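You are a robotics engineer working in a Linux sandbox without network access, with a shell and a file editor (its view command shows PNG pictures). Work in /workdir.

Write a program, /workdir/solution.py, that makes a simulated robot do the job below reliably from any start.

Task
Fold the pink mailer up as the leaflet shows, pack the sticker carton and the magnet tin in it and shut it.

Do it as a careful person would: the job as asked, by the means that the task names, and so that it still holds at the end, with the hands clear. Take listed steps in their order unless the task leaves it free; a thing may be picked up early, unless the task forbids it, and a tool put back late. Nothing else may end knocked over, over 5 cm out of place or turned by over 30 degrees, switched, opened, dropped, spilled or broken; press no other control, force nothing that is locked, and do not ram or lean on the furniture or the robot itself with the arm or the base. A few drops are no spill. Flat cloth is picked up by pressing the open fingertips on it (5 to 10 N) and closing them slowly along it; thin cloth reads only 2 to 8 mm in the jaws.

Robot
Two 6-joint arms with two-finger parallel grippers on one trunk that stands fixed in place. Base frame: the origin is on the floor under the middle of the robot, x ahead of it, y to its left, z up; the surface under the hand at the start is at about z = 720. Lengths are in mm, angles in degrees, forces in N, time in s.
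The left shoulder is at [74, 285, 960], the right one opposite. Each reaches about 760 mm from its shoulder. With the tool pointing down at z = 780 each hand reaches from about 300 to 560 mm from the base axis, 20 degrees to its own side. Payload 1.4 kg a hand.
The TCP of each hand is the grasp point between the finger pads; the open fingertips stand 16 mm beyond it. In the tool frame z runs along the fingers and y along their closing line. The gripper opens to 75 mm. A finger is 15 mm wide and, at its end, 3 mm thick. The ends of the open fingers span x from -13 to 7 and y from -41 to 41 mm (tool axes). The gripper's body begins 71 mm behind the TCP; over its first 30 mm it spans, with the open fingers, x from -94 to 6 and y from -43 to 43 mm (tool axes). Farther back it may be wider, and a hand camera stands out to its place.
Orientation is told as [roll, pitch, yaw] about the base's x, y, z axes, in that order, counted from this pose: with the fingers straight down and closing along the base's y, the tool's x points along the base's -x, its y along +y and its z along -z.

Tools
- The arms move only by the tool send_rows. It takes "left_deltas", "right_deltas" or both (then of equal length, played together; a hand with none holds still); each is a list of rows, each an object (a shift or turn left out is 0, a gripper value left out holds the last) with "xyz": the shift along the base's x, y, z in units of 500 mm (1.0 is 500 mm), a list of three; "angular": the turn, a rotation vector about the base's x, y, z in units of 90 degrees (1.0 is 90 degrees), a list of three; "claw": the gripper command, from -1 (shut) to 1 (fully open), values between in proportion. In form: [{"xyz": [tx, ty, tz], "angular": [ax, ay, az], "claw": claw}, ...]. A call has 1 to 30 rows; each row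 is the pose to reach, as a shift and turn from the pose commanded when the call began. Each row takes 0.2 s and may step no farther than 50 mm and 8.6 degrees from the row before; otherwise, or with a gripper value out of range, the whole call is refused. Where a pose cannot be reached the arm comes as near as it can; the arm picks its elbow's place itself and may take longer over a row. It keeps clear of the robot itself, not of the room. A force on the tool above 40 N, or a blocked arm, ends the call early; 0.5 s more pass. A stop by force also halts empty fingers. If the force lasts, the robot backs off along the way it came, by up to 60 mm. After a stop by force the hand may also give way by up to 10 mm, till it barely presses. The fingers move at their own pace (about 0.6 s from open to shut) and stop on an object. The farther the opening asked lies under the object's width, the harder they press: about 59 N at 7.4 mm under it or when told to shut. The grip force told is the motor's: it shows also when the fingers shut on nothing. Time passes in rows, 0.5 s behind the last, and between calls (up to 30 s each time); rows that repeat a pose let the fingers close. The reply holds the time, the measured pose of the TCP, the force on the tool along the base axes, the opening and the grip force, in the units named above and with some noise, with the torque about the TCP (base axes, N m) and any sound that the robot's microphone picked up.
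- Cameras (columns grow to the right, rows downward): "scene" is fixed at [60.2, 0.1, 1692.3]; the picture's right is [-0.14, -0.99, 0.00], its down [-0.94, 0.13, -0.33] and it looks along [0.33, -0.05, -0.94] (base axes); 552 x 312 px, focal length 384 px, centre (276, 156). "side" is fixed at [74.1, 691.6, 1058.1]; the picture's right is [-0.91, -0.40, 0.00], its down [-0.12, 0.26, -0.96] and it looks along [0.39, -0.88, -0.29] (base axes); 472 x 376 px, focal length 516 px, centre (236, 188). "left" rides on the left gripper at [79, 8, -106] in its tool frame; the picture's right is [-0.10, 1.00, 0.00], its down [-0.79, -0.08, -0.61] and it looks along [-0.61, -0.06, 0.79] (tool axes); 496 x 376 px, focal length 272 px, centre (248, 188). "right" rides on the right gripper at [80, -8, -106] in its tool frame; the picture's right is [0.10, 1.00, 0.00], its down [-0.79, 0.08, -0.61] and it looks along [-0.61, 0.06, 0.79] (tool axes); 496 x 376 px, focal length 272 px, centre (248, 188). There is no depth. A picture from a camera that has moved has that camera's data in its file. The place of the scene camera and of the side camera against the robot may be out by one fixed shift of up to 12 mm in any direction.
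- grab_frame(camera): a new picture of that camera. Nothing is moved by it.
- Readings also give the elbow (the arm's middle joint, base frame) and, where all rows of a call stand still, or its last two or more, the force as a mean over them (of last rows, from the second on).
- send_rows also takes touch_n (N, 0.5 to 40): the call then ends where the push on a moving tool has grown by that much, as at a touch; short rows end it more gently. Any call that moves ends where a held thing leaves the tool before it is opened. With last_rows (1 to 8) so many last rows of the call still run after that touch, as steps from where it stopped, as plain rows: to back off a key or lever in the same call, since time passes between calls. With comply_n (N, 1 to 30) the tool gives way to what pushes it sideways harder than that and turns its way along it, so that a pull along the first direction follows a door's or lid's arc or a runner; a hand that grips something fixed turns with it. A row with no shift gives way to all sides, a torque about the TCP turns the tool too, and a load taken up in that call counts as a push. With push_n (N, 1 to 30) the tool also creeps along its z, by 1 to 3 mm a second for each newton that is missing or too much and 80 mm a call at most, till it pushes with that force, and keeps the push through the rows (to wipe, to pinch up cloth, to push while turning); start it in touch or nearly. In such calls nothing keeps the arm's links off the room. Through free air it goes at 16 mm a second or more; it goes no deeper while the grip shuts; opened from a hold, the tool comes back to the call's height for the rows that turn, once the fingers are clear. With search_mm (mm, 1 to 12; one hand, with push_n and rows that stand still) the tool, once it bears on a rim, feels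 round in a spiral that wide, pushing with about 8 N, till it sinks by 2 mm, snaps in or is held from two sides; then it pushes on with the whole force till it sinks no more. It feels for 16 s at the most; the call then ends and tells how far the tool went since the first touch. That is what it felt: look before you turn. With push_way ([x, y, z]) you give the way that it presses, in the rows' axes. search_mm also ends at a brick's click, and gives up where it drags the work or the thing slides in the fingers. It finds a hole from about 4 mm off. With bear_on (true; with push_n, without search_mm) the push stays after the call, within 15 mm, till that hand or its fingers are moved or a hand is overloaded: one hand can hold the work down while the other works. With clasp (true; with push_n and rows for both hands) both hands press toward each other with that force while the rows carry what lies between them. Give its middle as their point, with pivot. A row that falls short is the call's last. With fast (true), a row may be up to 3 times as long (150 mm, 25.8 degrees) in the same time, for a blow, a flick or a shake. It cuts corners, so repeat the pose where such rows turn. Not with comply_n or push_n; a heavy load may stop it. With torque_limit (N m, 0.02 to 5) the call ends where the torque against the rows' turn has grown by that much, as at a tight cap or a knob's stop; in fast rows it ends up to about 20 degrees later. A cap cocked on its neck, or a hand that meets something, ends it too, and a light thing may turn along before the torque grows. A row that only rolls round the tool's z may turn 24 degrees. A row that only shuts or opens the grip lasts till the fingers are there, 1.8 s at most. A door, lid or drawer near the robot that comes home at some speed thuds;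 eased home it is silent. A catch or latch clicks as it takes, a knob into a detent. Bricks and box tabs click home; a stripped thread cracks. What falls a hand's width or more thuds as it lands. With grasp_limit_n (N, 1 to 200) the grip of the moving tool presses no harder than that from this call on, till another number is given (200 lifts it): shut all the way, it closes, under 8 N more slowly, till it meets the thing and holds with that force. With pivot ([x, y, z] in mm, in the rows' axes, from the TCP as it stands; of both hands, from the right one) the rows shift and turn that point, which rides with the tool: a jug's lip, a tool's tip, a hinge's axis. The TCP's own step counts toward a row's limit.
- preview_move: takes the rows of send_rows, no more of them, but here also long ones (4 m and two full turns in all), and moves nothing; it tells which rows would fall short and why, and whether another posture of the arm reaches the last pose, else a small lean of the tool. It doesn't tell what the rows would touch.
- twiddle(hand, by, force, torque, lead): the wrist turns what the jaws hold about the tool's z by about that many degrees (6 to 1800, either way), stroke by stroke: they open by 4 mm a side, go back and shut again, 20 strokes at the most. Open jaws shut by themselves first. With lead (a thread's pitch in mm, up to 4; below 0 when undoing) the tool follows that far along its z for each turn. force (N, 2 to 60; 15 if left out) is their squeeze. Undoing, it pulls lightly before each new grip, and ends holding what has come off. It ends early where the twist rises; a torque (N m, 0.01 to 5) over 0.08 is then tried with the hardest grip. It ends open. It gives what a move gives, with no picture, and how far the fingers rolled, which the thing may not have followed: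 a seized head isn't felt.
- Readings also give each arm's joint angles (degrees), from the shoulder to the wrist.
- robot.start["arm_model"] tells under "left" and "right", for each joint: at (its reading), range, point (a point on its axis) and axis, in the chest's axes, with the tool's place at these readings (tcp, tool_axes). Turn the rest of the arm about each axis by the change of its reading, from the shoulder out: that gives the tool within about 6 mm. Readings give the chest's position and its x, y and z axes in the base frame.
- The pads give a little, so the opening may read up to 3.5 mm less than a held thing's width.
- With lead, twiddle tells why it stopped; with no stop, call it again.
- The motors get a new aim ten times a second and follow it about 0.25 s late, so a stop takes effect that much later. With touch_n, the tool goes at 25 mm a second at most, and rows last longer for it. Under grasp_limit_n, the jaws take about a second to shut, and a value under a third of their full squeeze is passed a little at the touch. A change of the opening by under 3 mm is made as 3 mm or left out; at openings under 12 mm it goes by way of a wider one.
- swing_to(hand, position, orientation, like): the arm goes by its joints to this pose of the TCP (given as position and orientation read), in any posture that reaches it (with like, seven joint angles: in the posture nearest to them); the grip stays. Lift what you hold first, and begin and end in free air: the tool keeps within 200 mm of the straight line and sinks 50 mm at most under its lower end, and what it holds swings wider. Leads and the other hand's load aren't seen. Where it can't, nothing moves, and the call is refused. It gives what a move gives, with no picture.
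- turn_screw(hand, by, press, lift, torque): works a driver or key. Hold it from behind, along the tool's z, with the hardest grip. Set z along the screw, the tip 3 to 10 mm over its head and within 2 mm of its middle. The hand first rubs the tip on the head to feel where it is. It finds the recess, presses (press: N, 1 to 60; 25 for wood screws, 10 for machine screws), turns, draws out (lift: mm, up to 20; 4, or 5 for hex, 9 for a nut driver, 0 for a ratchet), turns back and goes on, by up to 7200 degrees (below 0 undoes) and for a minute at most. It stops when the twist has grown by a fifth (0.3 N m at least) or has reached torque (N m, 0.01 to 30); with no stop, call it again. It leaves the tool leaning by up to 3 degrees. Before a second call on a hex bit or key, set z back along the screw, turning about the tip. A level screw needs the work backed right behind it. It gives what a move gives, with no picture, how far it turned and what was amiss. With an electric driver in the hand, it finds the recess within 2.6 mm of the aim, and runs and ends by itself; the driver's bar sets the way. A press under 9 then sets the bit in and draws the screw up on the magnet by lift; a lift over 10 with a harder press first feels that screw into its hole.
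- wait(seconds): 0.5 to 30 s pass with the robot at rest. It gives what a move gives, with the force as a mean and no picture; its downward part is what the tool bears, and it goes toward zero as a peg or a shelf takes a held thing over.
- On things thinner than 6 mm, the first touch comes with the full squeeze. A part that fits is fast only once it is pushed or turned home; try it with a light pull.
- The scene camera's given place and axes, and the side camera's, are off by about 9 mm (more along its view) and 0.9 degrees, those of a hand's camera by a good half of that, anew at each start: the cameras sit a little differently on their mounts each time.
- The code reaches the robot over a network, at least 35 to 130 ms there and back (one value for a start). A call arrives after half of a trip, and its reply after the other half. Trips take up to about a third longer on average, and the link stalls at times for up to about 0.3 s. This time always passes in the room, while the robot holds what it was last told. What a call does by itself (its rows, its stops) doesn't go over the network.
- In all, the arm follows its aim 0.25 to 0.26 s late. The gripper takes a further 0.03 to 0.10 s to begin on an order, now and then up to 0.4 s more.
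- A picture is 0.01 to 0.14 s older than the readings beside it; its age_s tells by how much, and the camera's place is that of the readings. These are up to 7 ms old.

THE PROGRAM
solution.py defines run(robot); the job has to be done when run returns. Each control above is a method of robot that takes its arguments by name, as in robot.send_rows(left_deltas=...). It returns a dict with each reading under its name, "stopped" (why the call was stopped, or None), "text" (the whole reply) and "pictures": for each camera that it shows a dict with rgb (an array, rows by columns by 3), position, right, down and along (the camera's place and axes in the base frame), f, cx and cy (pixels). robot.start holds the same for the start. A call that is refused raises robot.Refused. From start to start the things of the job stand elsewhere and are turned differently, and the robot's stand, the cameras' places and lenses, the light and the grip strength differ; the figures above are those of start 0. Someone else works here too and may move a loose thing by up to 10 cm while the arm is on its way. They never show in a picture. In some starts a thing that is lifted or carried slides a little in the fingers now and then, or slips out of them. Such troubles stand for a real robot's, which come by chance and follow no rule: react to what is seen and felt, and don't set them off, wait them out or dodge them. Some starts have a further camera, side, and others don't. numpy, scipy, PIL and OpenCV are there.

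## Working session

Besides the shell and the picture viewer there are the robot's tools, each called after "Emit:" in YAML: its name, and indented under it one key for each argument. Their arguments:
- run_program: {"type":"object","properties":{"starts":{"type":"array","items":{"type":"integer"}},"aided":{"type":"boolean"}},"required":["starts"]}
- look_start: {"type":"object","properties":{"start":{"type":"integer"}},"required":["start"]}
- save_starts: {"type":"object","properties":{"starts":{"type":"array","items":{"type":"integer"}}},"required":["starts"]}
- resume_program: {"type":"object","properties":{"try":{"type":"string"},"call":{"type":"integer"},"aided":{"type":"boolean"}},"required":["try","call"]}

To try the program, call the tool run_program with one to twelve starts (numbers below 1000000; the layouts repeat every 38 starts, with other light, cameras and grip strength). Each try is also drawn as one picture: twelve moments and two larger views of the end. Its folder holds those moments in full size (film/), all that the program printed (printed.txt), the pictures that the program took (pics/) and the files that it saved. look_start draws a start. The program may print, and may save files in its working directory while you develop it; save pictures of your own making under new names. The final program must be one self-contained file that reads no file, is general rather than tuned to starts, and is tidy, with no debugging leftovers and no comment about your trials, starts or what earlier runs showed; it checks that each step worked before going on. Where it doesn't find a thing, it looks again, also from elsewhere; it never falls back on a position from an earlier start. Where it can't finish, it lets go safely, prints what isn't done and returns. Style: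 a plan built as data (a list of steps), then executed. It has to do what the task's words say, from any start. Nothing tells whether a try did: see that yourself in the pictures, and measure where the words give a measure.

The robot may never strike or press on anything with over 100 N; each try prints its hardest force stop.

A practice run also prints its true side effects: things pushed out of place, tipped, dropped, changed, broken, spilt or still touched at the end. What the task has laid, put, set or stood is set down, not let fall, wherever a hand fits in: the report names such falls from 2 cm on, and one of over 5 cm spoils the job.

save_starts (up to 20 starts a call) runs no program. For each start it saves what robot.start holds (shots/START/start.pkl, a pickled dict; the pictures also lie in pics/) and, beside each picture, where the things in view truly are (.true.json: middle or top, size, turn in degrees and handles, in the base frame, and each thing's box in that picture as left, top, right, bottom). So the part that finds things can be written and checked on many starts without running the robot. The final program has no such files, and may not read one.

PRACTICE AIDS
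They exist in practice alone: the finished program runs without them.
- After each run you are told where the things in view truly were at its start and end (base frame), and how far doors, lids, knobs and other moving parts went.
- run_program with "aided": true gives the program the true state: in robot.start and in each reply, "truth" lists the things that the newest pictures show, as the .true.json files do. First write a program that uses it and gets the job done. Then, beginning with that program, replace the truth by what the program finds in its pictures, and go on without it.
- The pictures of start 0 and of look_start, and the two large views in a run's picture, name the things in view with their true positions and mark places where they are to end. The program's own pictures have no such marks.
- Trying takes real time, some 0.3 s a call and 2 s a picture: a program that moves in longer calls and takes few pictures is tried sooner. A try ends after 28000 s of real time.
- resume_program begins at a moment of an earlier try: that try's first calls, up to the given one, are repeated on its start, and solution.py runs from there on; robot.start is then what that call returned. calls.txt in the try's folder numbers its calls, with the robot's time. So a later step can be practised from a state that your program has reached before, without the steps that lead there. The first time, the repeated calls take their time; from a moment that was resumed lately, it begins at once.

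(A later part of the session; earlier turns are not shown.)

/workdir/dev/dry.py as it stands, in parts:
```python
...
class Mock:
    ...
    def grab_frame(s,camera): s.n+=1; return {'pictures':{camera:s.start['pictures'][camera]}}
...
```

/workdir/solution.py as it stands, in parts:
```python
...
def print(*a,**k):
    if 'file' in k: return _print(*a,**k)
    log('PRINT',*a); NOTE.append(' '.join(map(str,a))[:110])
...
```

```bash
cd /workdir; cat src/50_job* src/60_hand* src/62_moving*
```

```text
# ---------------------------------------------------------------- keeping track and keeping clear

BEAM_X, BEAM_TOP = 160.0, 875.0
WORK_X, HANDS_ROOM = 408.0, (180, 0, 0)
CARD_GRID = np.array([(x, y, CARD / 2) for x in np.arange(-216, 217, 12.0) for y in np.arange(-114, 280, 12.0)])
CARD_PANEL = np.concatenate([panel_at(CARD_GRID[:, :2]).astype(int) - 1, RIM_PANEL[::3]])
CARD_GRID = np.vstack([CARD_GRID, RIM_POINT[::3] + CARD / 2 * UP])[CARD_PANEL >= 0]
CARD_PANEL = CARD_PANEL[CARD_PANEL >= 0]


def card_points(mailer):
    return placed(np.array(list(mailer.frames().values())), CARD_PANEL, CARD_GRID)


def balls_at(points, radius):
    return np.pad(points, ((0, 0), (0, 1)), constant_values=radius)


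LEAFLET_GRID = np.array([turn((0, 1, 0), -LEAFLET_LEAN) @ (height, y, -15)
                         for height in range(0, 301, 25) for y in np.linspace(-0.5, 0.5, 18) * LEAFLET_WIDTH])
THING_GRID = np.array([(x, y, THING_HEIGHT / 2) for x in (-28, 0, 28) for y in (-18, 0, 18)])


def gap(balls, others):
    return (cdist(balls[:, :3], others[:, :3]) - balls[:, 3:] - others[:, 3]).min()


def beam_gap(balls):
    hand = balls[:len(HAND_BALLS) + 2 * len(FINGER_BALLS)]
    return (np.hypot(np.maximum(hand[:, 0] - BEAM_X, 0), np.maximum(hand[:, 2] - BEAM_TOP, 0)) - hand[:, 3]).min()


def other(hand):
    return HANDS[1 - HANDS.index(hand)]


class Job:
    """The robot and what it knows of the things on the table."""

    def __init__(self, robot):
        self.rig = Rig(robot)
        self.arms = self.rig.arms
        self.mailer = self.leaflet = self.carried = None
        self.things, self.packed, self.locked = {}, set(), set()

    def obstacles(self):
        balls = [np.zeros((1, 4))] + [balls_at(apply(place, THING_GRID), 10) for place in self.things.values()]
        if self.mailer is not None:
            balls.append(balls_at(card_points(self.mailer), 3))
        if self.leaflet is not None:
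            balls.append(balls_at(apply(self.leaflet, LEAFLET_GRID), 17))
        return np.vstack(balls)

    def station(self, yaw, y=0.0, x=WORK_X, room=HANDS_ROOM):
        """Where the mailer is worked on at some turn: as far out as the arms like it and the leaflet allows."""
        place = on_table(x, y, yaw)
        outline = card_points(self.mailer.but(place=place))
        points = apply(inverse(self.leaflet), np.vstack([outline, place[:3, 3] + room]))
        points = points[np.abs(points[:, 1]) < LEAFLET_WIDTH / 2 + 40]
        excess = (points[:, 0] - points[:, 2] / np.tan(np.radians(LEAFLET_LEAN))).max(initial=-np.inf) + 14
        return shifted(place, (-max(0.0, excess) / self.leaflet[0, 0], 0, 0))

    def room(self, hand, pose, width, obstacles):
        balls = self.arms[hand].balls(pose, width)
        return min(gap(balls, obstacles), beam_gap(balls) + 10, (balls[:, 2] - balls[:, 3]).min() - TABLE_Z)

    def route(self, hand, goal, width):
        """The shortest of some ways by the joints to a pose that keeps clear of everything."""
        arm = self.arms[hand]
        obstacles = np.vstack([self.obstacles(), self.arms[other(hand)].balls()])
        start, width = arm.aim, max(width, arm.opening)
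        needed = min(20, self.room(hand, start, width, obstacles) - 2, self.room(hand, goal, width, obstacles) - 2)

        def ways_out(pose):
            shifts = [(0, 0, 70), (0, 0, 150), (-30, 0, 220), -80 * pose[:3, 2], (0, 110 * arm.side, 60), (-60, 60 * arm.side, 60)]
            return [[]] + [[via] for via in (shifted(pose, shift) for shift in shifts) if arm.margin(via) > 0]

        def length(poses):
            return sum(np.linalg.norm(b[:3, 3] - a[:3, 3]) + 20 for a, b in zip([start] + poses, poses))

        routes = [first + middle + last + [goal] for first in ways_out(start) for last in ways_out(goal)
                  for middle in ([], [shifted(PARKED[hand], (0, 0, 60))])]
        best = (-np.inf, None)
        for poses in sorted(routes, key=length):
            joints = [arm.joints_for(pose) for pose in [start] + poses]
            least = np.inf
            for q in (a + share * (b - a) for a, b in zip(joints, joints[1:]) for share in np.arange(1, 13) / 12):
                least = min(least, self.room(hand, arm.at_joints(q), width, obstacles))
                if least < best[0]:
                    break
            if least >= needed:
                return poses
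            if least > best[0]:
                best = (least, poses)
        return best[1]

    def go(self, hand, pose, width=None):
        """Takes a hand through free air to a pose."""
        arm = self.arms[hand]
        width = arm.opening if width is None else width
        if arm.margin(pose) < -3:
            raise Trouble(f"the {hand} hand cannot reach")
        for _ in range(2):
            if np.any(np.array(apart(arm.aim, pose)) > 0.5) or width != arm.opening:
                if self.rig.travel(hand, self.route(hand, pose, width), width):
                    break
            if apart(arm.pose, pose)[0] < 15:
                return
            self.rig.aim_anew(arm, self.rig.reply)
        raise Trouble(f"the {hand} hand met something on its way")

    def watch(self, hand, target=None):
        """Takes a hand to where its camera looks at the mailer from its own side."""
        arm = self.arms[hand]
        target = apply(self.mailer.place, (0, 15, 40)) if target is None else target
        obstacles = np.vstack([self.obstacles(), self.arms[other(hand)].balls()])
        for distance in range(340, 560, 25):
            for ahead in (0.15, 0.4, -0.1, 0.7):
                pose = tool_at(target, (ahead, -0.75 * arm.side, -1), np.array([-1.0, 0.3 * arm.side, 0]))
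                eye = target - distance * pose[:3, :3] @ unit([-0.35, 0, 0.94])
                pose = shifted(pose, eye - apply(pose, arm.mount[:3, 3]))
                if arm.margin(pose) > 5 and self.room(hand, pose, FULL_WIDTH, obstacles) > 45:
                    return self.go(hand, pose)
        return self.go(hand, PARKED[hand])

    def track(self, *ranges, hands=HANDS):
        """Looks at the mailer, and takes over its place and its angles, which may have changed within some ranges."""
        for hand in hands:
            self.watch(hand)
        pictures = [self.rig.look(name) for name in ("scene", *hands)]
        fixed = {f"{side} {part}" for side in self.locked for part in SIDE_PARTS}
        fixed |= {"front", "back"} if self.locked == set(HANDS) else set()
        fit = make_out(pictures, self.mailer.but(dict.fromkeys(fixed, 90.0)), ranges, fixed)
        if fit.share() < 0.36:
            raise Trouble("the mailer is not to be made out")
        self.mailer = fit.mailer
        return fit

    def assume(self, angles):
        self.mailer = self.mailer.but(angles)

# ---------------------------------------------------------------- strokes
# Strokes are told in the mailer's frame, mirrored so that x points to one chosen end of it. An attitude is how far
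# the wrist leans toward that end and toward the front, and how far the camera is turned from the front to that end.

NO_FORCE, FULL_GRIP = np.zeros(3), 200
Key = namedtuple("Key", "tip attitude width force", defaults=(0.0, NO_FORCE))
END = {"left": -1, "right": 1}
OUT, BACK = np.array([1.0, 0.0, 0.0]), np.array([0.0, 1.0, 0.0])


def ray(way, angle, length=1.0, toward=UP):
    """A way turned toward another, square to it, by an angle."""
    return length * (np.cos(np.radians(angle)) * way + np.sin(np.radians(angle)) * toward)


def ramp(*points):
    return lambda angle: np.interp(angle, *zip(*points))


def ways_of(lean, pitch, roll):
    """The ways in which the fingers and the camera point."""
    return np.array([-np.tan(np.radians(lean)), np.tan(np.radians(pitch)), -1]), ray(-BACK, roll, 1, OUT)


def across(way, lean):
    """The attitude in which the fingers close along a way and the wrist leans that way."""
    return lean * way[0], -lean * way[1], 90 * abs(way[1])


class Hand:
    """One hand at work on the mailer as it lies now."""

    def __init__(self, job, name, end=None):
        self.job, self.rig, self.name, self.arm = job, job.rig, name, job.arms[name]
        self.mirror = np.array([end or END[name], 1, 1])

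    def pose(self, key, place=None):
        ways = key.attitude if len(key.attitude) == 2 else ways_of(*key.attitude)
        return (self.job.mailer.place if place is None else place) @ tool_at(*(self.mirror * np.array([key.tip, *ways])))

    @property
    def tip(self):
        return self.mirror * apply(inverse(self.job.mailer.place), self.arm.tip)

    @property
    def push(self):
        return self.mirror * (self.arm.push() @ self.job.mailer.place[:3, :3])

    def look(self, *ranges):
        return self.job.track(*ranges, hands=(self.name,))

    def stroke(self, keys, step=10.0, **options):
        axes = self.job.mailer.place[:3, :3] * self.mirror
        path = [(self.arm.pressing(self.pose(key), axes @ key.force), key.width) for key in keys]
        if self.rig.move({self.name: path}, step=step, **options):
            raise Trouble(f"the {self.name} hand was stopped")

    def follow(self, keys, most=6.0):
        """Goes through some poses one by one, each time with the force that the last one took."""
        for key in keys:
            self.stroke([key._replace(force=key.force + capped(self.push, most))])

    def drawn_back(self, pose, back):
        """A pose drawn back along the fingers, less far or upward where the arm's reach ends."""
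        ways = [-share * back * way for way in (pose[:3, 2], unit(pose[:3, 2] - 0.6 * UP)) for share in (1, 0.8, 0.6)]
        return max((shifted(pose, way) for way in ways), key=lambda drawn: min(self.arm.margin(drawn), 3))

    def reach(self, key, back=45.0):
        """Comes to a pose in free air along the fingers."""
        pose = self.pose(key)
        self.job.go(self.name, self.drawn_back(pose, back), key.width)
        self.stroke([key], 15)
        self.rig.settle({self.name: pose}, 1.5)

    def set_down(self, key):
        """Sets the fingertips down and keeps them pressed there."""
        free = key._replace(force=NO_FORCE)
        self.reach(free._replace(tip=key.tip + 10 * UP), 40)
        self.stroke([free._replace(tip=key.tip - 3 * UP), key], 6)

    def ease(self, force):
        """Presses down with less force where the fingertips are; a force below 0 lifts them a little."""
        self.rig.move({self.name: [self.arm.pressing(self.arm.pose, -force * UP)]}, step=8)

    def withdraw(self, back=70.0, width=None):
        """Stops pressing and draws the fingers straight back."""
        pose = self.arm.pose
        if width is not None:
            self.rig.move({self.name: [pose]}, step=15)
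            self.grip(width, grasp_limit_n=FULL_GRIP)
        self.rig.move({self.name: [pose, self.drawn_back(pose, back)]}, step=15)

    def grip(self, width, **options):
        self.rig.move({self.name: [(self.arm.aim, width)]}, hold=2, **options)

    def sweep(self, crease, way, end, radius, lean, most=22.0):
        """Pushes a flap round its crease with the fingertips, leading them by the force it takes. Tells how far it got."""
        angle = -90.0
        for _ in range(30):
            offset = self.tip - crease
            angle, last = (np.degrees(np.arctan2(offset @ UP, offset @ way)) + 60) % 360 - 60, angle
            force = max(0.0, self.push @ ray(way, angle + 90))
            if angle > end - 2 or force > most:
                break
            lead, more = (14, 0.5) if angle > last + 7 else (7, 2.5)
            self.stroke([Key(crease + ray(way, a, radius(a)), across(way, lean(a)), 0, ray(way, a + 82, force + more))
                         for a in np.linspace(angle, min(angle + lead, end + 2), 3)[1:]], 8)
        return angle

    def rock(self, crease, way, length):
        """Raises a flat flap a little: one finger stands beside its crease, the other takes its edge, and the hand rocks."""
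        def key(angle, span, width=0.0, force=27.0):
            inner = crease + (length - min(span, 71)) * way
            return Key(inner + ray(way, angle, span / 2), across(way, -angle), width, -force * UP)

        self.set_down(key(-3, FULL_WIDTH, FULL_WIDTH))
        self.stroke([key(-3, 69)], hold=4, grasp_limit_n=16)
        for angle in (8, 16, 24, 31):
            self.stroke([key(angle, 67)], 6, swing=4)
        self.stroke([key(31, 68, FULL_WIDTH, 8)], hold=2, grasp_limit_n=FULL_GRIP)
        self.stroke([Key(key(31, 68).tip + 8 * way + rise * UP, across(way, lean), FULL_WIDTH)
                     for rise, lean in ((25, -25), (55, -5))], 30)

    def slip_under(self, crease, way, length, lean):
        """Slides the shut fingers along the table under the edge of a flap that is raised a little."""
        self.reach(Key(crease + (length + 16) * way + 10 * UP, across(way, lean)), 35)
        self.stroke([Key(crease + (length + out) * way + CARD / 2 * UP, across(way, lean)) for out in (11, -14)], 7)

# ---------------------------------------------------------------- moving the mailer

FACING = -90.0
LID_RANGES = {"back": range(60, 101, 10), "lid": range(-60, 31, 10)}


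def stands_at(job, goal, within=(15, 5)):
    return np.all(np.array(apart(job.mailer.place, goal)) < within)


def fingertip_pose(arm, tip):
    """A pose with the fingertips at a point, leaning no more than the arm's reach asks for."""
    out = unit([tip[0] - 60, tip[1] - 300 * arm.side, 0])
    poses = {lean: tool_at(tip, ray(-UP, lean, 1, out) - (0, 0.2 * arm.side, 0), np.array([-1, 0.5 * arm.side, 0]))
             for lean in range(0, 36, 5)}
    return poses[max(poses, key=lambda lean: min(arm.margin(poses[lean]), 18) - lean / 20)]


def drag_path(arm, places):
    """The poses of a hand whose fingertips ride on the blank, as far to the hand's side as it can follow."""
    surround = np.array([(0, 0), (16, 0), (-16, 0), (0, 16), (0, -16)])
    spots = [spot + CARD / 2 * UP for spot in CARD_GRID if panel_at(spot[:2] + surround).all()]

    def merit(spot):
        way = np.array([apply(place, spot) - apply(place, (0, 15, 0)) for place in places])
        return min(arm.side * way[:, 1].min(), 150) - 0.4 * abs(way[:, 0].mean()) + 2 * min(way[:, 0].min() + 90, 0)

    for spot in sorted(spots, key=merit, reverse=True):
        tips = [apply(place, spot) for place in places]
        first, last = fingertip_pose(arm, tips[0]), fingertip_pose(arm, tips[-1])
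        poses = [between(first, last, share) for share in np.linspace(0, 1, len(places))]
        poses = [shifted(pose, tip - apply(pose, TIP)) for pose, tip in zip(poses, tips)]
        if min(map(arm.margin, poses)) > 10:
            aims = [shifted(poses[0], 45 * UP)] + [arm.pressing(pose, 4 * unit(tips[-1] - tips[0]) - 7 * UP) for pose in poses]
            if all(arm.margin(aim) > 5 and beam_gap(arm.balls(aim)) > 8 for aim in aims):
                return poses
    raise Trouble(f"the {arm.name} hand cannot reach the blank")


def drag(job, goal):
    """Presses the fingertips of both hands on the flat blank and slides it to a place, clear of the leaflet."""
    rig, places = job.rig, [between(job.mailer.place, goal, share) for share in np.linspace(0, 1, 7)]
    places[1:] = [job.station(yaw_of(place), place[1, 3], place[0, 3]) for place in places[1:]]
    paths = {name: drag_path(arm, places) for name, arm in job.arms.items()}
    for name in HANDS:
        job.go(name, shifted(paths[name][0], 45 * UP), 0)
    rig.move({name: [shifted(path[0], 10 * UP)] for name, path in paths.items()})
    rig.settle({name: shifted(path[0], 10 * UP) for name, path in paths.items()}, 2, 1)
    rig.move({name: [job.arms[name].pressing(path[0], -7 * UP)] for name, path in paths.items()}, step=7)
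    for stage in (1, 2, 3, 4, 5, 6, 6):
        rig.move({name: [arm.pressing(paths[name][stage], capped(arm.push() * (1, 1, 0), 4) - 7 * UP)]
                  for name, arm in job.arms.items()}, step=12)
    rig.move({name: [arm.pose, shifted(arm.pose, 45 * UP)] for name, arm in job.arms.items()})
    job.mailer = job.mailer.but(place=places[-1])


def slide_blank(job, goal):
    """Drags the flat blank to a place, stroke by stroke."""
    for _ in range(8):
        if stands_at(job, goal):
            return
        share = 1 / np.ceil((np.array(apart(job.mailer.place, goal)) / (150, 48)).max())
        drag(job, between(job.mailer.place, goal, share))
        job.track()
    raise Trouble("the blank does not follow the fingers")


def take_front(job, hand, goal, lean):
    """Takes the front wall, stands it upright and sets the mailer to a place with it. Tells how the hand then holds it."""
    mailer, front = job.mailer, 91.5 if job.locked else 88.5
    key = Key(40 * OUT - FLOOR_Y * BACK + ray(-BACK, front, 39), (lean, 90 - front, 90), 0.5)
    hand.reach(key._replace(width=42), 55)
    hand.grip(0.5)
    job.rig.move({hand.name: [shifted(hand.pose(key, between(mailer.place, goal, share)), UP)
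                              for share in np.linspace(0, 1, 9)[1:]]}, step=15, swing=6)
    job.mailer = mailer.but({"front": 88.0}, goal)
    job.rig.settle({hand.name: hand.pose(key)}, 1.5)
    return key


@contextlib.contextmanager
def held_for(job, side, goal):
    """One hand sets the mailer to a place and holds it down by its front wall for the other hand, which is given."""
    worker, holder = Hand(job, side), Hand(job, other(side))
    job.go(side, PARKED[side])
    holder.stroke([take_front(job, holder, goal, 42)._replace(force=-15 * UP)], 6)
    worker.look(LID_RANGES)
    yield worker
    job.go(side, PARKED[side])
    holder.withdraw(60, 30)


def set_at(job, goal):
    """Sets the mailer to a place by its front wall."""
    name = "left" if job.mailer.place[0, 0] + goal[0, 0] > -0.7 else "right"
    hand = Hand(job, name)
    job.go(other(name), PARKED[other(name)])
    take_front(job, hand, goal, 12)
    hand.withdraw(60, 36)
    job.track()


def bring(job, goal, within=(15, 5)):
    """Brings the mailer to a place: by its front wall once that stands."""
    if job.mailer.angles["front"] < 60:
        return slide_blank(job, goal)
    for _ in range(3):
        if stands_at(job, goal, within):
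            return
        set_at(job, goal)
    if not stands_at(job, goal, 2 * np.array(within)):
        raise Trouble("the mailer does not follow the hand")
```

```bash
cd /workdir; cat src/30_arms*; cat dev/harness.py
```

```text
# ---------------------------------------------------------------- the arms

JOINT_RANGE = np.array([[-148, 173], [-88, 118], [20, 175], [-88, 88], [2, 178], [-118, 118]], float)
JOINT_STIFFNESS = np.array([80, 80, 80, 10, 10, 10]) * 1000.0
JOINT_FRICTION = np.array([4, 5, 4, 1, 0.7, 0.5])
UPPER_ARM, FOREARM, FOREARM_RISE, WRIST = 264.0, 245.0, 60.0, 74.0
WRIST_TO_TCP = np.array([44.0, 0.0, 166.3])
TIP = np.array([0.5, 0.0, 16.0])
FULL_WIDTH = 75.0


class Trouble(Exception):
    """A step that could not be done."""


def spin(axis, degrees):
    """A turn about one of the three coordinate axes."""
    c, s = np.cos(np.radians(degrees)), np.sin(np.radians(degrees))
    i, j = (axis + 1) % 3, (axis + 2) % 3
    rotation = np.eye(3)
    rotation[i, i], rotation[i, j], rotation[j, i], rotation[j, j] = c, -s, s, c
    return rotation


def arm_links(side, q):
    """The frames of turret, upper arm, forearm, wrist, hand and tool; side is 1 on the left and -1 on the right."""
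    steps = (((60, 300 * side, 960), 2, -side * q[0]), ((20, 0, 0), 1, q[1]), ((0, 0, UPPER_ARM), 1, q[2]),
             ((-FOREARM_RISE, 0, FOREARM), 1, q[3]), ((0, 0, WRIST), 0, side * (90 - q[4])))
    links = [np.eye(4)]
    for shift, axis, angle in steps:
        links.append(links[-1] @ frame(spin(axis, angle), shift))
    roll = spin(2, -side * q[5])
    return links[1:] + [links[-1] @ frame(roll, roll @ WRIST_TO_TCP)]


def arm_joints(side, tool):
    """The joint angles that put the tool there, or None beyond the arm's length."""
    x, z = tool[:3, 0], tool[:3, 2]
    wrist = apply(tool, -WRIST_TO_TCP) - (60, 300 * side, 960)
    heading = np.arctan2(wrist[1], wrist[0])
    out, across = np.array([np.cos(heading), np.sin(heading), 0]), np.array([-np.sin(heading), np.cos(heading), 0])
    pitch = np.arctan2(z @ out, z[2]) % (2 * np.pi)
    inward = np.cos(pitch) * out - np.sin(pitch) * UP
    roll = np.arctan2(np.cross(z, inward) @ x, inward @ x)
    r, h = wrist @ out - WRIST * np.sin(pitch) - 20, wrist[2] - WRIST * np.cos(pitch)
    a, b, d = UPPER_ARM, np.hypot(FOREARM, FOREARM_RISE), np.hypot(r, h)
    if not 60 < d < a + b:
        return None
    shoulder = np.arctan2(r, h) - np.arccos((a * a + d * d - b * b) / (2 * a * d))
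    elbow = np.pi - np.arccos((a * a + b * b - d * d) / (2 * a * b)) + np.arctan2(FOREARM_RISE, FOREARM)
    return np.degrees([-side * heading, shoulder, elbow, pitch - shoulder - elbow,
                       np.pi / 2 + side * np.arcsin(np.clip(z @ across, -1, 1)), -side * roll])


HAND_BALLS = np.array([(-70, 18, -92, 27), (-70, -18, -92, 27), (-18, 18, -92, 27), (-18, -18, -92, 27), (-44, 0, -122, 44),
                       (-44, 0, -166, 50), (86, 0, -116, 28), (35, 0, -105, 16)], float)
FINGER_BALLS = np.array([(0, 2, 8, 8), (-8, 3, -10, 15), (-20, 8, -34, 20), (-12, 12, -58, 19), (-42, 12, -52, 19),
                        (-72, 12, -62, 19)], float)


def arm_balls(side, q, width):
    """The arm as balls: middle and radius."""
    links = arm_links(side, q)
    hand = np.vstack([HAND_BALLS] + [(FINGER_BALLS + (0, width / 2, 0, 0)) * (1, s, 1, 1) for s in (-1, 1)])
    joints = [links[1][:3, 3], links[2][:3, 3], apply(links[2], (-60, 0, 50)), links[3][:3, 3], links[4][:3, 3]]
    limbs = [(*(a + (b - a) * k / n), radius) for a, b, radius, n in zip(joints, joints[1:], (50, 50, 40, 48), (7, 2, 6, 2))
             for k in range(n)]
    return np.vstack([np.column_stack([apply(links[-1], hand[:, :3]), hand[:, 3]]), limbs])


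def tool_at(tip, pointing, camera_side):
    """The tool's frame with the middle of the fingertips at a point."""
    z = unit(pointing)
    x = unit(camera_side - z * np.dot(camera_side, z))
    rotation = np.column_stack([x, np.cross(z, x), z])
    return frame(rotation, tip - rotation @ TIP)


def shifted(f, shift):
    return frame(f[:3, :3], f[:3, 3] + shift)


def between(a, b, share):
    rotation = cv2.Rodrigues(cv2.Rodrigues(b[:3, :3] @ a[:3, :3].T)[0] * share)[0] @ a[:3, :3]
    return frame(rotation, a[:3, 3] + share * (b[:3, 3] - a[:3, 3]))


def apart(a, b):
    """The distance and the angle between two frames."""
    cosine = (np.trace(b[:3, :3] @ a[:3, :3].T) - 1) / 2
    return np.linalg.norm(b[:3, 3] - a[:3, 3]), np.degrees(np.arccos(np.clip(cosine, -1, 1)))


def read_pose(reply, hand):
    rotation = Rotation.from_euler("xyz", reply[hand + "_orientation"], degrees=True).as_matrix()
    return frame(rotation @ TOOL_DOWN, reply[hand + "_position"])


class Arm:
    """One arm: what it reads, what it was told, and how the truth differs from both."""

    def __init__(self, name, start):
        self.name, self.side = name, 1 if name == "left" else -1
        self.offsets, self.shift = np.zeros(6), np.zeros(3)
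        self.read(start)
        self.command, self.opening = self.reading, FULL_WIDTH
        self.mount = inverse(self.reading) @ Picture(start["pictures"][name]).camera

    def read(self, reply):
        self.reading = read_pose(reply, self.name)
        self.width = reply[self.name + "_width"]

    def at_joints(self, q):
        return shifted(arm_links(self.side, q + self.offsets)[-1], self.shift)

    def as_true(self, tool):
        q = arm_joints(self.side, tool)
        return tool if q is None else self.at_joints(q)

    def joints_for(self, pose):
        q = arm_joints(self.side, shifted(pose, -self.shift))
        return None if q is None else q - self.offsets

    @property
    def pose(self):
        return self.as_true(self.reading)

    @property
    def aim(self):
        return self.as_true(self.command)

    @property
    def tip(self):
        return apply(self.pose, TIP)

    def balls(self, pose=None, width=None):
        q = self.joints_for(self.pose if pose is None else pose)
        return arm_balls(self.side, q + self.offsets, self.width if width is None else width) + (*self.shift, 0)

    def levers(self, q):
        tip = apply(self.at_joints(q), TIP)
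        return np.array([apply(self.at_joints(q + 0.01 * step), TIP) - tip for step in np.eye(6)]) / np.radians(0.01)

    def pressing(self, pose, force):
        """The aim at which the soft arm, held at a pose, presses with a force at its fingertips."""
        q = self.joints_for(pose)
        if q is None:
            raise Trouble(f"the {self.name} hand cannot reach")
        return self.at_joints(q + np.degrees(self.levers(q) @ force / JOINT_STIFFNESS))

    def push(self):
        """The force with which the fingertips press, told by how far the joints lag."""
        q = self.joints_for(self.pose)
        torques = np.radians(self.joints_for(self.aim) - q) * JOINT_STIFFNESS
        return np.linalg.lstsq(self.levers(q) / JOINT_FRICTION[:, None], torques / JOINT_FRICTION, rcond=None)[0]

    def margin(self, pose):
        """How many degrees the joints stay inside their ranges at a true pose."""
        q = self.joints_for(pose)
        return -90.0 if q is None else min((q - JOINT_RANGE[:, 0]).min(), (JOINT_RANGE[:, 1] - q).min())


class Rig:
    """Moves the hands along true poses and takes pictures with true camera places."""

    def __init__(self, robot):
        self.robot, self.reply = robot, robot.start
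        self.arms = {name: Arm(name, robot.start) for name in HANDS}
        self.scene_fix, self.levels, self.clicks = np.eye(4), {}, 0

    def take(self, reply):
        self.reply = reply
        self.clicks += sum(line.count("click") for line in reply["text"].splitlines() if line.startswith("heard"))
        for arm in self.arms.values():
            arm.read(reply)
        return reply

    def move(self, paths, step=40.0, swing=8.0, hold=0, carrying=False, restore=True, **options):
        """Plays {hand: [pose or (pose, opening), ...]} together. Tells why it stopped early, or None."""
        legs = max(len(path) for path in paths.values())
        now = {name: (self.arms[name].aim, self.arms[name].opening) for name in paths}
        rows = {name: [] for name in paths}
        for leg in range(legs):
            goals = {name: path[min(leg, len(path) - 1)] for name, path in paths.items()}
            goals = {name: goal if isinstance(goal, tuple) else (goal, now[name][1]) for name, goal in goals.items()}
            gaps = np.array([apart(now[name][0], goals[name][0]) for name in paths])
            count = max(1, int(np.ceil((gaps / (step, swing)).max() - 1e-3)))
            for name in paths:
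                (a, open_a), (b, open_b) = now[name], goals[name]
                rows[name] += [(between(a, b, share), open_a + share * (open_b - open_a))
                               for share in np.arange(1, count + 1) / count]
            now = goals
        for name in paths:
            rows[name] += rows[name][-1:] * hold
            if min(self.arms[name].margin(pose) for pose, _ in rows[name]) < -3:
                raise Trouble(f"the {name} hand cannot reach")
        for first in range(0, len(rows[name]), 30):
            stopped = self.send({name: rows[name][first:first + 30] for name in paths}, options, restore)
            if stopped and "left the tool" in stopped and not carrying:
                done = first + int(re.search(r"row (\d+)", stopped + " row 1")[1]) - 1
                return self.move({name: rows[name][done:] for name in paths}, step, swing, **options)
            if stopped:
                return stopped
        return None

    def travel(self, hand, poses, opening):
        """Takes a hand through some poses by its joints, and lets it come to rest."""
        arm = self.arms[hand]
        path, joints = [], [arm.joints_for(pose) for pose in [arm.aim] + poses]
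        for a, b in zip(joints, joints[1:]):
            fine = [arm.at_joints(a + share * (b - a)) for share in np.linspace(0, 1, 9)]
            count = int(8 * max((np.array(apart(p, q)) / (45, 8)).max() for p, q in zip(fine, fine[1:]))) + 1
            path += [(arm.at_joints(a + (k + 1) / count * (b - a)), opening) for k in range(count)]
        return self.move({hand: path}, step=48, swing=8.4, hold=1)

    def send(self, rows, options, restore):
        deltas, ends = {}, {}
        for name, poses in rows.items():
            arm = self.arms[name]
            deltas[name + "_deltas"] = []
            for pose, opening in poses:
                goal = arm_links(arm.side, arm.joints_for(pose))[-1]
                swing = Rotation.from_matrix(goal[:3, :3] @ arm.command[:3, :3].T).as_rotvec(degrees=True)
                deltas[name + "_deltas"].append({"xyz": ((goal[:3, 3] - arm.command[:3, 3]) / 500).tolist(),
                                                 "angular": (swing / 90).tolist(),
                                                 "claw": float(np.clip(2 * opening / FULL_WIDTH - 1, -1, 1))})
            ends[name] = (goal, opening)
        reply = self.take(self.robot.send_rows(**deltas, **options))
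        resting = {name: [(arm.aim, arm.opening)] for name, arm in self.arms.items() if name not in rows}
        short = "out of reach" in reply["text"]
        for name, arm in self.arms.items():
            arm.command, arm.opening = ends.get(name, (arm.command, arm.opening))
            if reply["stopped"] or (short and name in rows):
                self.aim_anew(arm, reply)
        if resting and restore and "left the tool" in (reply["stopped"] or ""):
            self.move(resting, step=12, restore=False)
        return reply["stopped"]

    def aim_anew(self, arm, reply):
        """After a call that ended early, tells an arm to stay where it reads, so that its command is known again."""
        arm.command = read_pose(reply, arm.name)
        arm.opening = min(arm.opening, arm.width) if reply[arm.name + "_grip_force"] > 4 else arm.width
        with contextlib.suppress(self.robot.Refused):
            self.take(self.robot.swing_to(hand=arm.name, position=reply[arm.name + "_position"],
                                          orientation=reply[arm.name + "_orientation"],
                                          like=reply[arm.name + "_joint angles"]))

    def settle(self, goals, within=0.8, tries=3):
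        """Trims the commands of hands in free air till they truly stand at their goals."""
        for _ in range(tries):
            errors = {name: goal[:3, 3] - self.arms[name].pose[:3, 3] for name, goal in goals.items()}
            errors = {name: error for name, error in errors.items() if np.linalg.norm(error) > within}
            if not errors:
                break
            self.move({name: [frame(goals[name][:3, :3], self.arms[name].aim[:3, 3] + error)]
                       for name, error in errors.items()})

    def look(self, name):
        picture = Picture(self.robot.grab_frame(camera=name)["pictures"][name], self.levels.get(name))
        if name in self.arms:
            picture.camera = self.arms[name].pose @ self.arms[name].mount
            hide_gripper(picture, self.arms[name].pose, self.arms[name].width, 6)
        else:
            picture.camera, picture.slack = self.scene_fix @ picture.camera, (0.05, 1.0)
        for arm in self.arms.values():
            if arm.name != name:
                hide_balls(picture, arm.balls())
        return picture

# ================================================================ DEV HARNESS
import pickle, os, time, traceback, glob, sys, types
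np.set_printoptions(suppress=True, linewidth=200, precision=1)
FT=False; CHEAT=False; UNTIL=None; SAVE=True
_LOG=None
def wrap(d): return (d+180.0)%360.0-180.0
def log(*a):
    global _LOG
    if _LOG is None: _LOG=open('log.txt','w')
    print(*a,file=_LOG,flush=True)
TRUE={'front wall':'front','back wall':'back','lid':'lid','tuck flap':'tuck'}
for _s in ('left','right'): TRUE.update({f'{_s} {k}':f'{_s} {v}' for k,v in {'front ear':'front ear','back ear':'back ear','outer wall':'outer','wall top':'top','inner wall':'inner','lid wing':'wing'}.items()})
def short(n): return ''.join(w[0] for w in n.split()) if ' ' in n else n
class Spy:
    def __init__(s, robot, n=0):
        s._r=robot; s.start=robot.start; s.n=n; s.Refused=robot.Refused; s.T={}; s.last=robot.start; s.job=None; s.heard=[]; s.eat(robot.start)
    def eat(s,r):
        for t in r.get('truth') or []: s.T[t['name'].replace('pink mailer','').strip()]=t
    def angles(s): return {TRUE[n]:t['now'] for n,t in s.T.items() if n in TRUE and 'now' in t}
    def __getattr__(s,name):
        f=getattr(s._r,name)
        def call(**k):
            try: r=f(**k)
            except s.Refused as e: log('   REFUSED',name,e); raise
            s.n+=1; s.eat(r)
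            if r.get('stopped'): log('   [%d] stopped: %s'%(s.n,r['stopped'][:70]),'before',s.last['left_ft_force'],s.last['right_ft_force'],'after',r['left_ft_force'],r['right_ft_force'])
            if 'time_s' in r: s.last=r
            if 'time_s' in r:
                extra=[l for l in r['text'].split('\n') if l and not l.startswith(('time_s','left_','right_','chest','left joints','right joints','stopped','stops so far'))]
                if extra: log('   [%d]'%s.n,extra)
            return r
        return call
def _reg():
    m=types.ModuleType('<run_path>'); m.__dict__.update(globals()); sys.modules['<run_path>']=m
def _key(r): return (round(r['time_s'],2),tuple(r['left_position']),tuple(r['right_position']))
def checkpoint(job,number,tag=''):
    _reg(); spy=job.rig.robot
    if not SAVE: return
    spy.wait(seconds=0.5); job.rig.robot=None; job.rig.reply={k:v for k,v in spy.last.items() if k not in ('pictures','truth')}
    pickle.dump((_key(spy.last),spy.n,number,spy.T,job),open(f'ck_{spy.n:04d}.pkl','wb')); job.rig.robot=spy
    log(f'== checkpoint {spy.n} step {number} {tag} t={spy.last["time_s"]}')
def restore(robot):
    _reg(); best=(1e9,); me=np.hstack(_key(robot.start))
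    for p in sorted(glob.glob('/workdir/runs/*/ck_*.pkl'),reverse=True):
        if int(p.split('/')[3][:3])<67: break
        rec=pickle.load(open(p,'rb')); d=np.abs(np.hstack(rec[0])-me)*([5]+[1]*6)
        if d.sum()<best[0]: best=(d.sum(),p,rec)
    k,n,number,T,job=best[2]
    if best[0]>0.01: _print('restored',best[1],'off',best[0],k,_key(robot.start))
    if best[0]>15: raise SystemExit('no checkpoint')
    spy=Spy(robot,n); spy.T=T; job.rig.robot=spy; spy.job=job; return job,number
_SEEN={}
def changes(spy):
    now={short(k):v for k,v in spy.angles().items()}; out=[]; m=spy.T.get('')
    if m: now.update(x=m['centre'][0],y=m['centre'][1],yaw=m['yaw'],tilt=m['tilt'])
    for n,c in (('sticker carton','C'),('magnet tin','T')):
        if n in spy.T: now.update({c+a:v for a,v in zip('xyz',spy.T[n]['centre'])})
        if abs(v-_SEEN.get(k,0))>=1.5: out.append('%s=%.0f'%(k,v)); _SEEN[k]=v
    return ' '.join(out)
_send=Rig.send
def _send2(self,rows,options,*a):
    r=_send(self,rows,options,*a); job=self.robot.job
    names=[f.name for f in traceback.extract_stack() if f.name not in ('move','_send2','stroke','run','carry_out','_carry_out','<module>','travel','__enter__','__exit__')][-2:]
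    I=inverse(job.mailer.place) if job.mailer else np.eye(4); f=lambda v:'('+','.join('%.0f'%x for x in v)+')'; g=lambda v:'(%.0f,%.0f,%.1f)'%tuple(v)
    A=self.arms; ch=changes(self.robot); r0=self.robot.last
    if names[-1] not in ('go','settle') or ch:
        log('  %d'%self.robot.n,names[-1],*['%s%s w%s F%s'%(h[0],g(apply(I,A[h].tip)),'%.1f g%.0f'%(A[h].width,r0[h+'_grip_force']) if r0[h+'_grip_force']>2 and A[h].width>1 else '%.0f'%A[h].width,f(I[:3,:3]@A[h].push())+(f(r0[h+'_ft_force']) if FT else '')) for h in rows],'|',ch)
    return r
Rig.send=_send2
def state(job):
    m=job.mailer; spy=job.rig.robot; t=spy.angles(); T=spy.T.get('')
    if m is None: return ''
    s='(%.0f,%.0f,%.0f)'%(*m.place[:2,3],yaw_of(m.place))
    if T: s+=' err(%.0f,%.0f,%.0f)'%(*(m.place[:2,3]-T['centre'][:2]),wrap(yaw_of(m.place)-T['yaw']))
    return s+' '+' '.join(f'{short(n)}={a:.0f}'+(f'[{t[n]:.0f}]' if n in t and abs(t[n]-a)>4 else '') for n,a in m.angles.items() if abs(a)>3 or abs(t.get(n,0))>3)
_track=Job.track; _look=Rig.look; _PICS=[]
def _look2(self,name):
    p=_look(self,name); _PICS.append((name,p)); del _PICS[:-3]; return p
Rig.look=_look2
def _track2(self,*ranges,hands=HANDS,**k):
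    prior=self.mailer; t0=time.process_time(); fit=_track(self,*ranges,hands=hands,**k); spy=self.rig.robot
    log(f'[{spy.n}] LOOK share {fit.share():.2f} n {fit.found} {time.process_time()-t0:.0f}s',state(self))
    if SAVE:
        _reg(); pics=[(n,cv2.imencode('.png',p.rgb.astype(np.uint8))[1],p.camera,p.focal,p.centre,p.level,p.slack,np.packbits(p.free>.5)) for n,p in _PICS[-1-len(hands):]]
        pickle.dump(dict(pics=pics,prior=prior,ranges=ranges,locked=set(self.locked),true=spy.angles(),place=spy.T.get(''),got=self.mailer),open(f'look_{spy.n:04d}.pkl','wb'))
    if CHEAT:
        fixed={f"{side} {part}" for side in self.locked for part in SIDE_PARTS}
        bad={n:a for n,a in spy.angles().items() if abs(a-self.mailer.angles[n])>(7 if ' ' not in n else 14) and n not in fixed}
        if bad: log('   CHEAT',bad); NOTE.append('cheat '+' '.join(f'{short(n)}={self.mailer.angles[n]:.0f}[{a:.0f}]' for n,a in bad.items())); self.assume(bad)
    return fit
Job.track=_track2
_spot=spot_thing
def spot_thing(picture,name,middle,reach,level=TABLE_Z):
    r=_spot(picture,name,middle,reach,level)
    if r[0] is not None: log('   spot',name,'eye z %.0f reach %d match %.2f off %.0f'%(picture.eye[2],reach,r[1],np.linalg.norm(r[0][:2,3]-middle[:2])))
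    return r
NOTE=[]
_print=print
def print(*a,**k):
    if 'file' in k: return _print(*a,**k)
    log('PRINT',*a); NOTE.append(' '.join(map(str,a))[:110])
def _carry_out(job,number,step):
    tries=[0]
    def act(job):
        if tries[0]: checkpoint(job,number,'retry')
        tries[0]+=1; log(f'#### {step.name} try {tries[0]}'); step.act(job)
    checkpoint(job,number,step.name); n0=job.rig.robot.n; NOTE.clear()
    try: ok=carry_out(job,step._replace(act=act))
    except Exception: ok=False; log(traceback.format_exc()); NOTE.append(traceback.format_exc()[-300:])
    line=f'STEP {number} @{n0} {step.name}: {"ok" if ok else "FAILED"} x{tries[0]} {state(job)} {"; ".join(NOTE)}'; log(line)
    if tries[0]>1 or not ok or NOTE: _print(f'{number}@{n0} {step.name}: {"ok" if ok else "FAILED"} x{tries[0]}',"; ".join(NOTE)[:300])
    return ok
def begin(robot):
    if robot.start['time_s']>0.3: return restore(robot)
    spy=Spy(robot); job=spy.job=Job(spy); return job,0
def run(robot):
    job,first=begin(robot); t0=time.time()
    for number,step in list(enumerate(PLAN))[first:UNTIL]:
        if not _carry_out(job,number,step): break
    else: checkpoint(job,number+1,'end')
    if UNTIL is None: let_go(job)
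    _print('end',number,state(job),'real %.0fs'%(time.time()-t0))
```

```bash
cd /workdir/runs/079_start112; python3 -c "
import cv2, numpy as np
names=['640_scene','643_scene','646_right','652_right','664_scene','665_left','666_right','669_right','682_scene']
ims=[]
for n in names:
    im=cv2.imread(f'pics/{n}.png'); im=cv2.resize(im,(int(im.shape[1]*376/im.shape[0]),376)); c=np.zeros((376,666,3),np.uint8); c[:,:im.shape[1]]=im[:,:666]; cv2.putText(c,n,(5,20),0,0.7,(0,0,255),2); ims.append(c)
cv2.imwrite('/workdir/v/f112.png',np.vstack([np.hstack(ims[i:i+3]) for i in (0,3,6)]))
"; sed -n 600,660p calls.txt | awk '{printf "%s:%s:%s ", $1,$2,$4}'; head -5 calls.txt; ls pics | wc -l
```

```text
600:892.8:grab_frame 601:892.9:grab_frame 602:893.0:grab_frame 603:893.5:grab_frame 604:895.9:send_rows 605:898.1:send_rows 606:898.2:grab_frame 607:899.3:send_rows 608:900.5:send_rows 609:901.3:send_rows 610:902.1:send_rows 611:902.9:send_rows 612:903.0:grab_frame 613:904.5:send_rows 614:907.7:send_rows 615:909.5:send_rows 616:914.5:send_rows 617:915.3:send_rows 618:917.7:send_rows 619:919.1:send_rows 620:920.5:send_rows 621:922.1:send_rows 622:924.3:send_rows 623:927.6:send_rows 624:927.7:grab_frame 625:927.8:grab_frame 626:927.9:grab_frame 627:930.5:send_rows 628:934.8:send_rows 629:934.8:grab_frame 630:939.5:send_rows 631:942.9:send_rows 632:944.3:send_rows 633:945.1:send_rows 634:946.7:send_rows 635:948.9:send_rows 636:949.7:send_rows 637:950.5:send_rows 638:952.0:send_rows 639:953.5:send_rows 640:957.2:send_rows 641:959.2:send_rows 642:959.3:grab_frame 643:959.4:grab_frame 644:959.5:grab_frame 645:962.4:send_rows 646:963.6:send_rows 647:964.4:send_rows 648:969.6:send_rows 649:970.7:send_rows 650:970.8:grab_frame 651:970.9:grab_frame 652:974.8:send_rows 653:976.4:send_rows 654:977.2:send_rows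 655:978.0:send_rows 656:978.9:send_rows 657:980.9:send_rows 658:982.7:send_rows 659:984.1:send_rows 660:985.5:send_rows 1 2.0 s send_rows
2 4.6 s send_rows
3 4.7 s grab_frame
4 7.9 s send_rows
5 8.0 s grab_frame
242
```

View /workdir/v/f112.png

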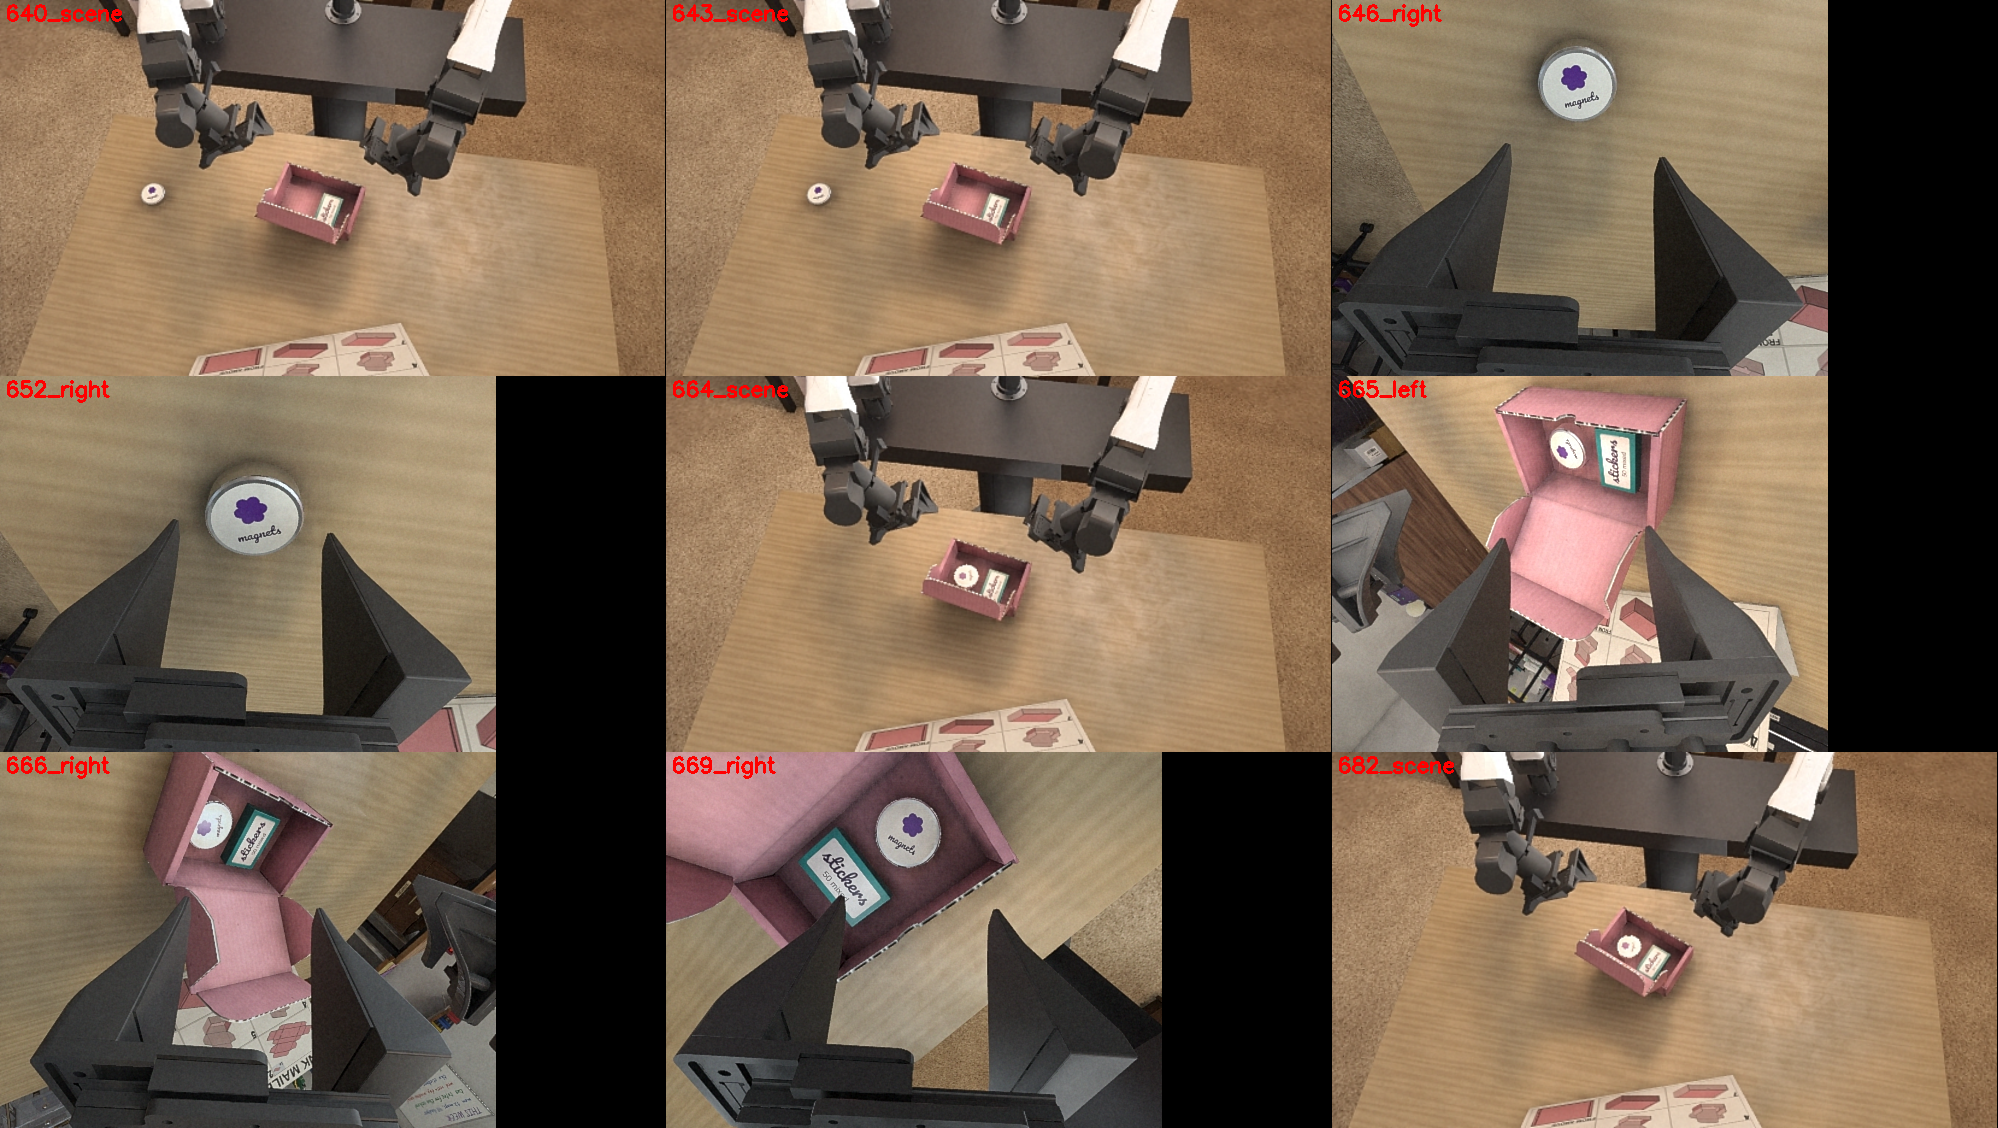

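```bash
cd /workdir; cat > dev/probe.py <<'E'
def run(robot):
    r = robot.start
    print(r.get("stopped"), [(k, r[k]) for k in r if k.endswith(("position", "orientation", "width", "grip_force", "ft_force")) and not k.startswith("chest")])
    T = {}
    for camera in ("scene", "left", "right", "side"):
        try:
            for t in robot.grab_frame(camera=camera).get("truth") or []:
                T[t["name"]] = t
        except robot.Refused:
            pass
    for n, t in T.items():
        if "now" in t: print(n.replace("pink mailer", ""), round(t["now"]), end=";")
        elif "centre" in t: print(n, t["centre"], t.get("yaw"), t.get("tilt"))
E
cp dev/probe.py solution.py
```

```text
(no output)
```

Emit:
resume_program:
  try: "079_start112"
  call: 674
  aided: true

```text
start 112: the program ran to its end; ended at 1001 s after 4 calls; force stops 0; side effects: order box lid is still touched; order box flap is still touched; order box left roll is still touched; picture: runs/081_start112/film.png
truly, at the start (base frame, mm): pink mailer middle [430.0, 68.0, 721.0], turned -174.0 degrees; sticker carton middle [496.0, 350.0, 728.0], turned 130.0 degrees; pink mailer inside top [430.0, 64.0, 723.0], turned -174.0 degrees; magnet tin middle [480.0, -276.0, 728.0], turned 112.0 degrees; pink mailer right front ear middle [306.0, 140.0, 721.0], turned to -0.0 degrees (shut 90.0, open 0.0); pink mailer front wall middle [420.0, 153.0, 721.0], turned to 0.0 degrees (shut 90.0, open 0.0); pink mailer right outer wall middle [307.0, 55.0, 721.0], turned to -0.0 degrees (shut 90.0, open 0.0); pink mailer right wall top middle [275.0, 51.0, 721.0], turned to -0.0 degrees (shut 90.0, open 0.0); pink mailer right inner wall middle [243.0, 48.0, 721.0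], turned to -0.0 degrees (shut 90.0, open 0.0); pink mailer left front ear middle [534.0, 165.0, 721.0], turned to -0.0 degrees (shut 90.0, open 0.0); pink mailer right back ear middle [325.0, -29.0, 721.0], turned to 0.0 degrees (shut 90.0, open 0.0); pink mailer right lid wing middle [345.0, -113.0, 721.0], turned to 0.0 degrees (shut 90.0, open 0.0); pink mailer back wall middle [439.0, -18.0, 721.0], turned to -0.0 degrees (shut 90.0, open 0.0); pink mailer left outer wall middle [552.0, 82.0, 721.0], turned to -0.0 degrees (shut 90.0, open 0.0); pink mailer left wall top middle [585.0, 85.0, 721.0], turned to 0.0 degrees (shut 90.0, open 0.0); pink mailer lid middle [448.0, -101.0, 721.0], turned to -0.0 degrees (shut 90.0, open 0.0)
truly, at the end (base frame, mm): pink mailer middle [414.0, -7.0, 721.0], turned -118.0 degrees; sticker carton middle [435.0, 14.0, 731.0], turned 153.0 degrees; pink mailer inside top [417.0, -9.0, 723.0], turned -118.0 degrees; magnet tin middle [400.0, -45.0, 731.0], turned 175.0 degrees; pink mailer tuck flap middle [379.0, 11.0, 822.0], turned to 98.6 degrees (shut 90.0, open 0.0); pink mailer left wall top middle [455.0, 72.0, 780.0], turned to 94.1 degrees (shut 90.0, open 0.0); pink mailer left lid wing middle [455.0, 64.0, 796.0], turned to 88.8 degrees (shut 90.0, open 0.0); pink mailer left outer wall middle [457.0, 75.0, 751.0], turned to 90.4 degrees (shut 90.0, open 0.0); pink mailer left inner wall middle [454.0, 69.0, 751.0], turned to 85.4 degrees (shut 90.0, open 0.0); pink mailer left front ear middle [428.0, 87.0, 750.0], turned to 90.0 degrees (shut 90.0, open 0.0); pink mailer lid middle [429.0, -15.0, 813.0], turned to 58.8 degrees (shut 90.0, open 0.0); pink mailer front wall middle [364.0, 19.0, 751.0], turned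 to 90.3 degrees (shut 90.0, open 0.0); pink mailer right lid wing middle [379.0, -82.0, 796.0], turned to 90.3 degrees (shut 90.0, open 0.0); pink mailer right wall top middle [372.0, -87.0, 781.0], turned to 90.2 degrees (shut 90.0, open 0.0); pink mailer right inner wall middle [373.0, -84.0, 751.0], turned to 89.1 degrees (shut 90.0, open 0.0); pink mailer right outer wall middle [370.0, -90.0, 751.0], turned to 89.5 degrees (shut 90.0, open 0.0)
truly, parts that move: pink mailer right front ear turns from 90 (shut) to 0 (open) degrees: -0 at the start, -77.4 to 172 on the way, 89.5 at the end; pink mailer front wall turns from 90 (shut) to 0 (open) degrees: 0 at the start, 0 to 161 on the way, 90.3 at the end; pink mailer right outer wall turns from 90 (shut) to 0 (open) degrees: -0 at the start, -0 to 90.4 on the way, 89.5 at the end; pink mailer right wall top turns from 90 (shut) to 0 (open) degrees: -0 at the start, -0 to 98.2 on the way, 90.2 at the end; pink mailer right inner wall turns from 90 (shut) to 0 (open) degrees: -0 at the start, -0 to 108.7 on the way, 89.1 at the end; pink mailer left front ear turns from 90 (shut) to 0 (open) degrees: -0 at the start, -77.4 to 171.9 on the way, 90 at the end; pink mailer right back ear turns from 90 (shut) to 0 (open) degrees: 0 at the start, -77.3 to 165 on the way, 89.5 at the end; pink mailer right lid wing turns from 90 (shut) to 0 (open) degrees: 0 at the start, 0 to 171.8 on the way, 90.3 at the end
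None [('left_position', [457.8, 78.0, 775.5]), ('left_orientation', [-49.9, -12.0, -18.5]), ('left_ft_force', [3.5, 1.0, 20.0]), ('left_width', 12.7), ('left_grip_force', 7.3), ('right_position', [365.2, 16.2, 827.9]), ('right_orientation', [-57.5, -22.5, 87.4]), ('right_ft_force', [-11.9, 2.6, 19.5]), ('right_width', 53.2), ('right_grip_force', 52.4)]
pink mailer [414.0, -7.0, 721.0] -118.0 0
sticker carton [435.0, 14.0, 731.0] 153.0 0
magnet tin [400.0, -45.0, 731.0] 175.0 0
 tuck flap 99; left wall top 94; left lid wing 89; left outer wall 90; left inner wall 85; left front ear 90; left back ear 90; lid 59; front wall 90; right lid wing 90; right wall top 90; right front ear 90; right inner wall 89; right outer wall 90;
```

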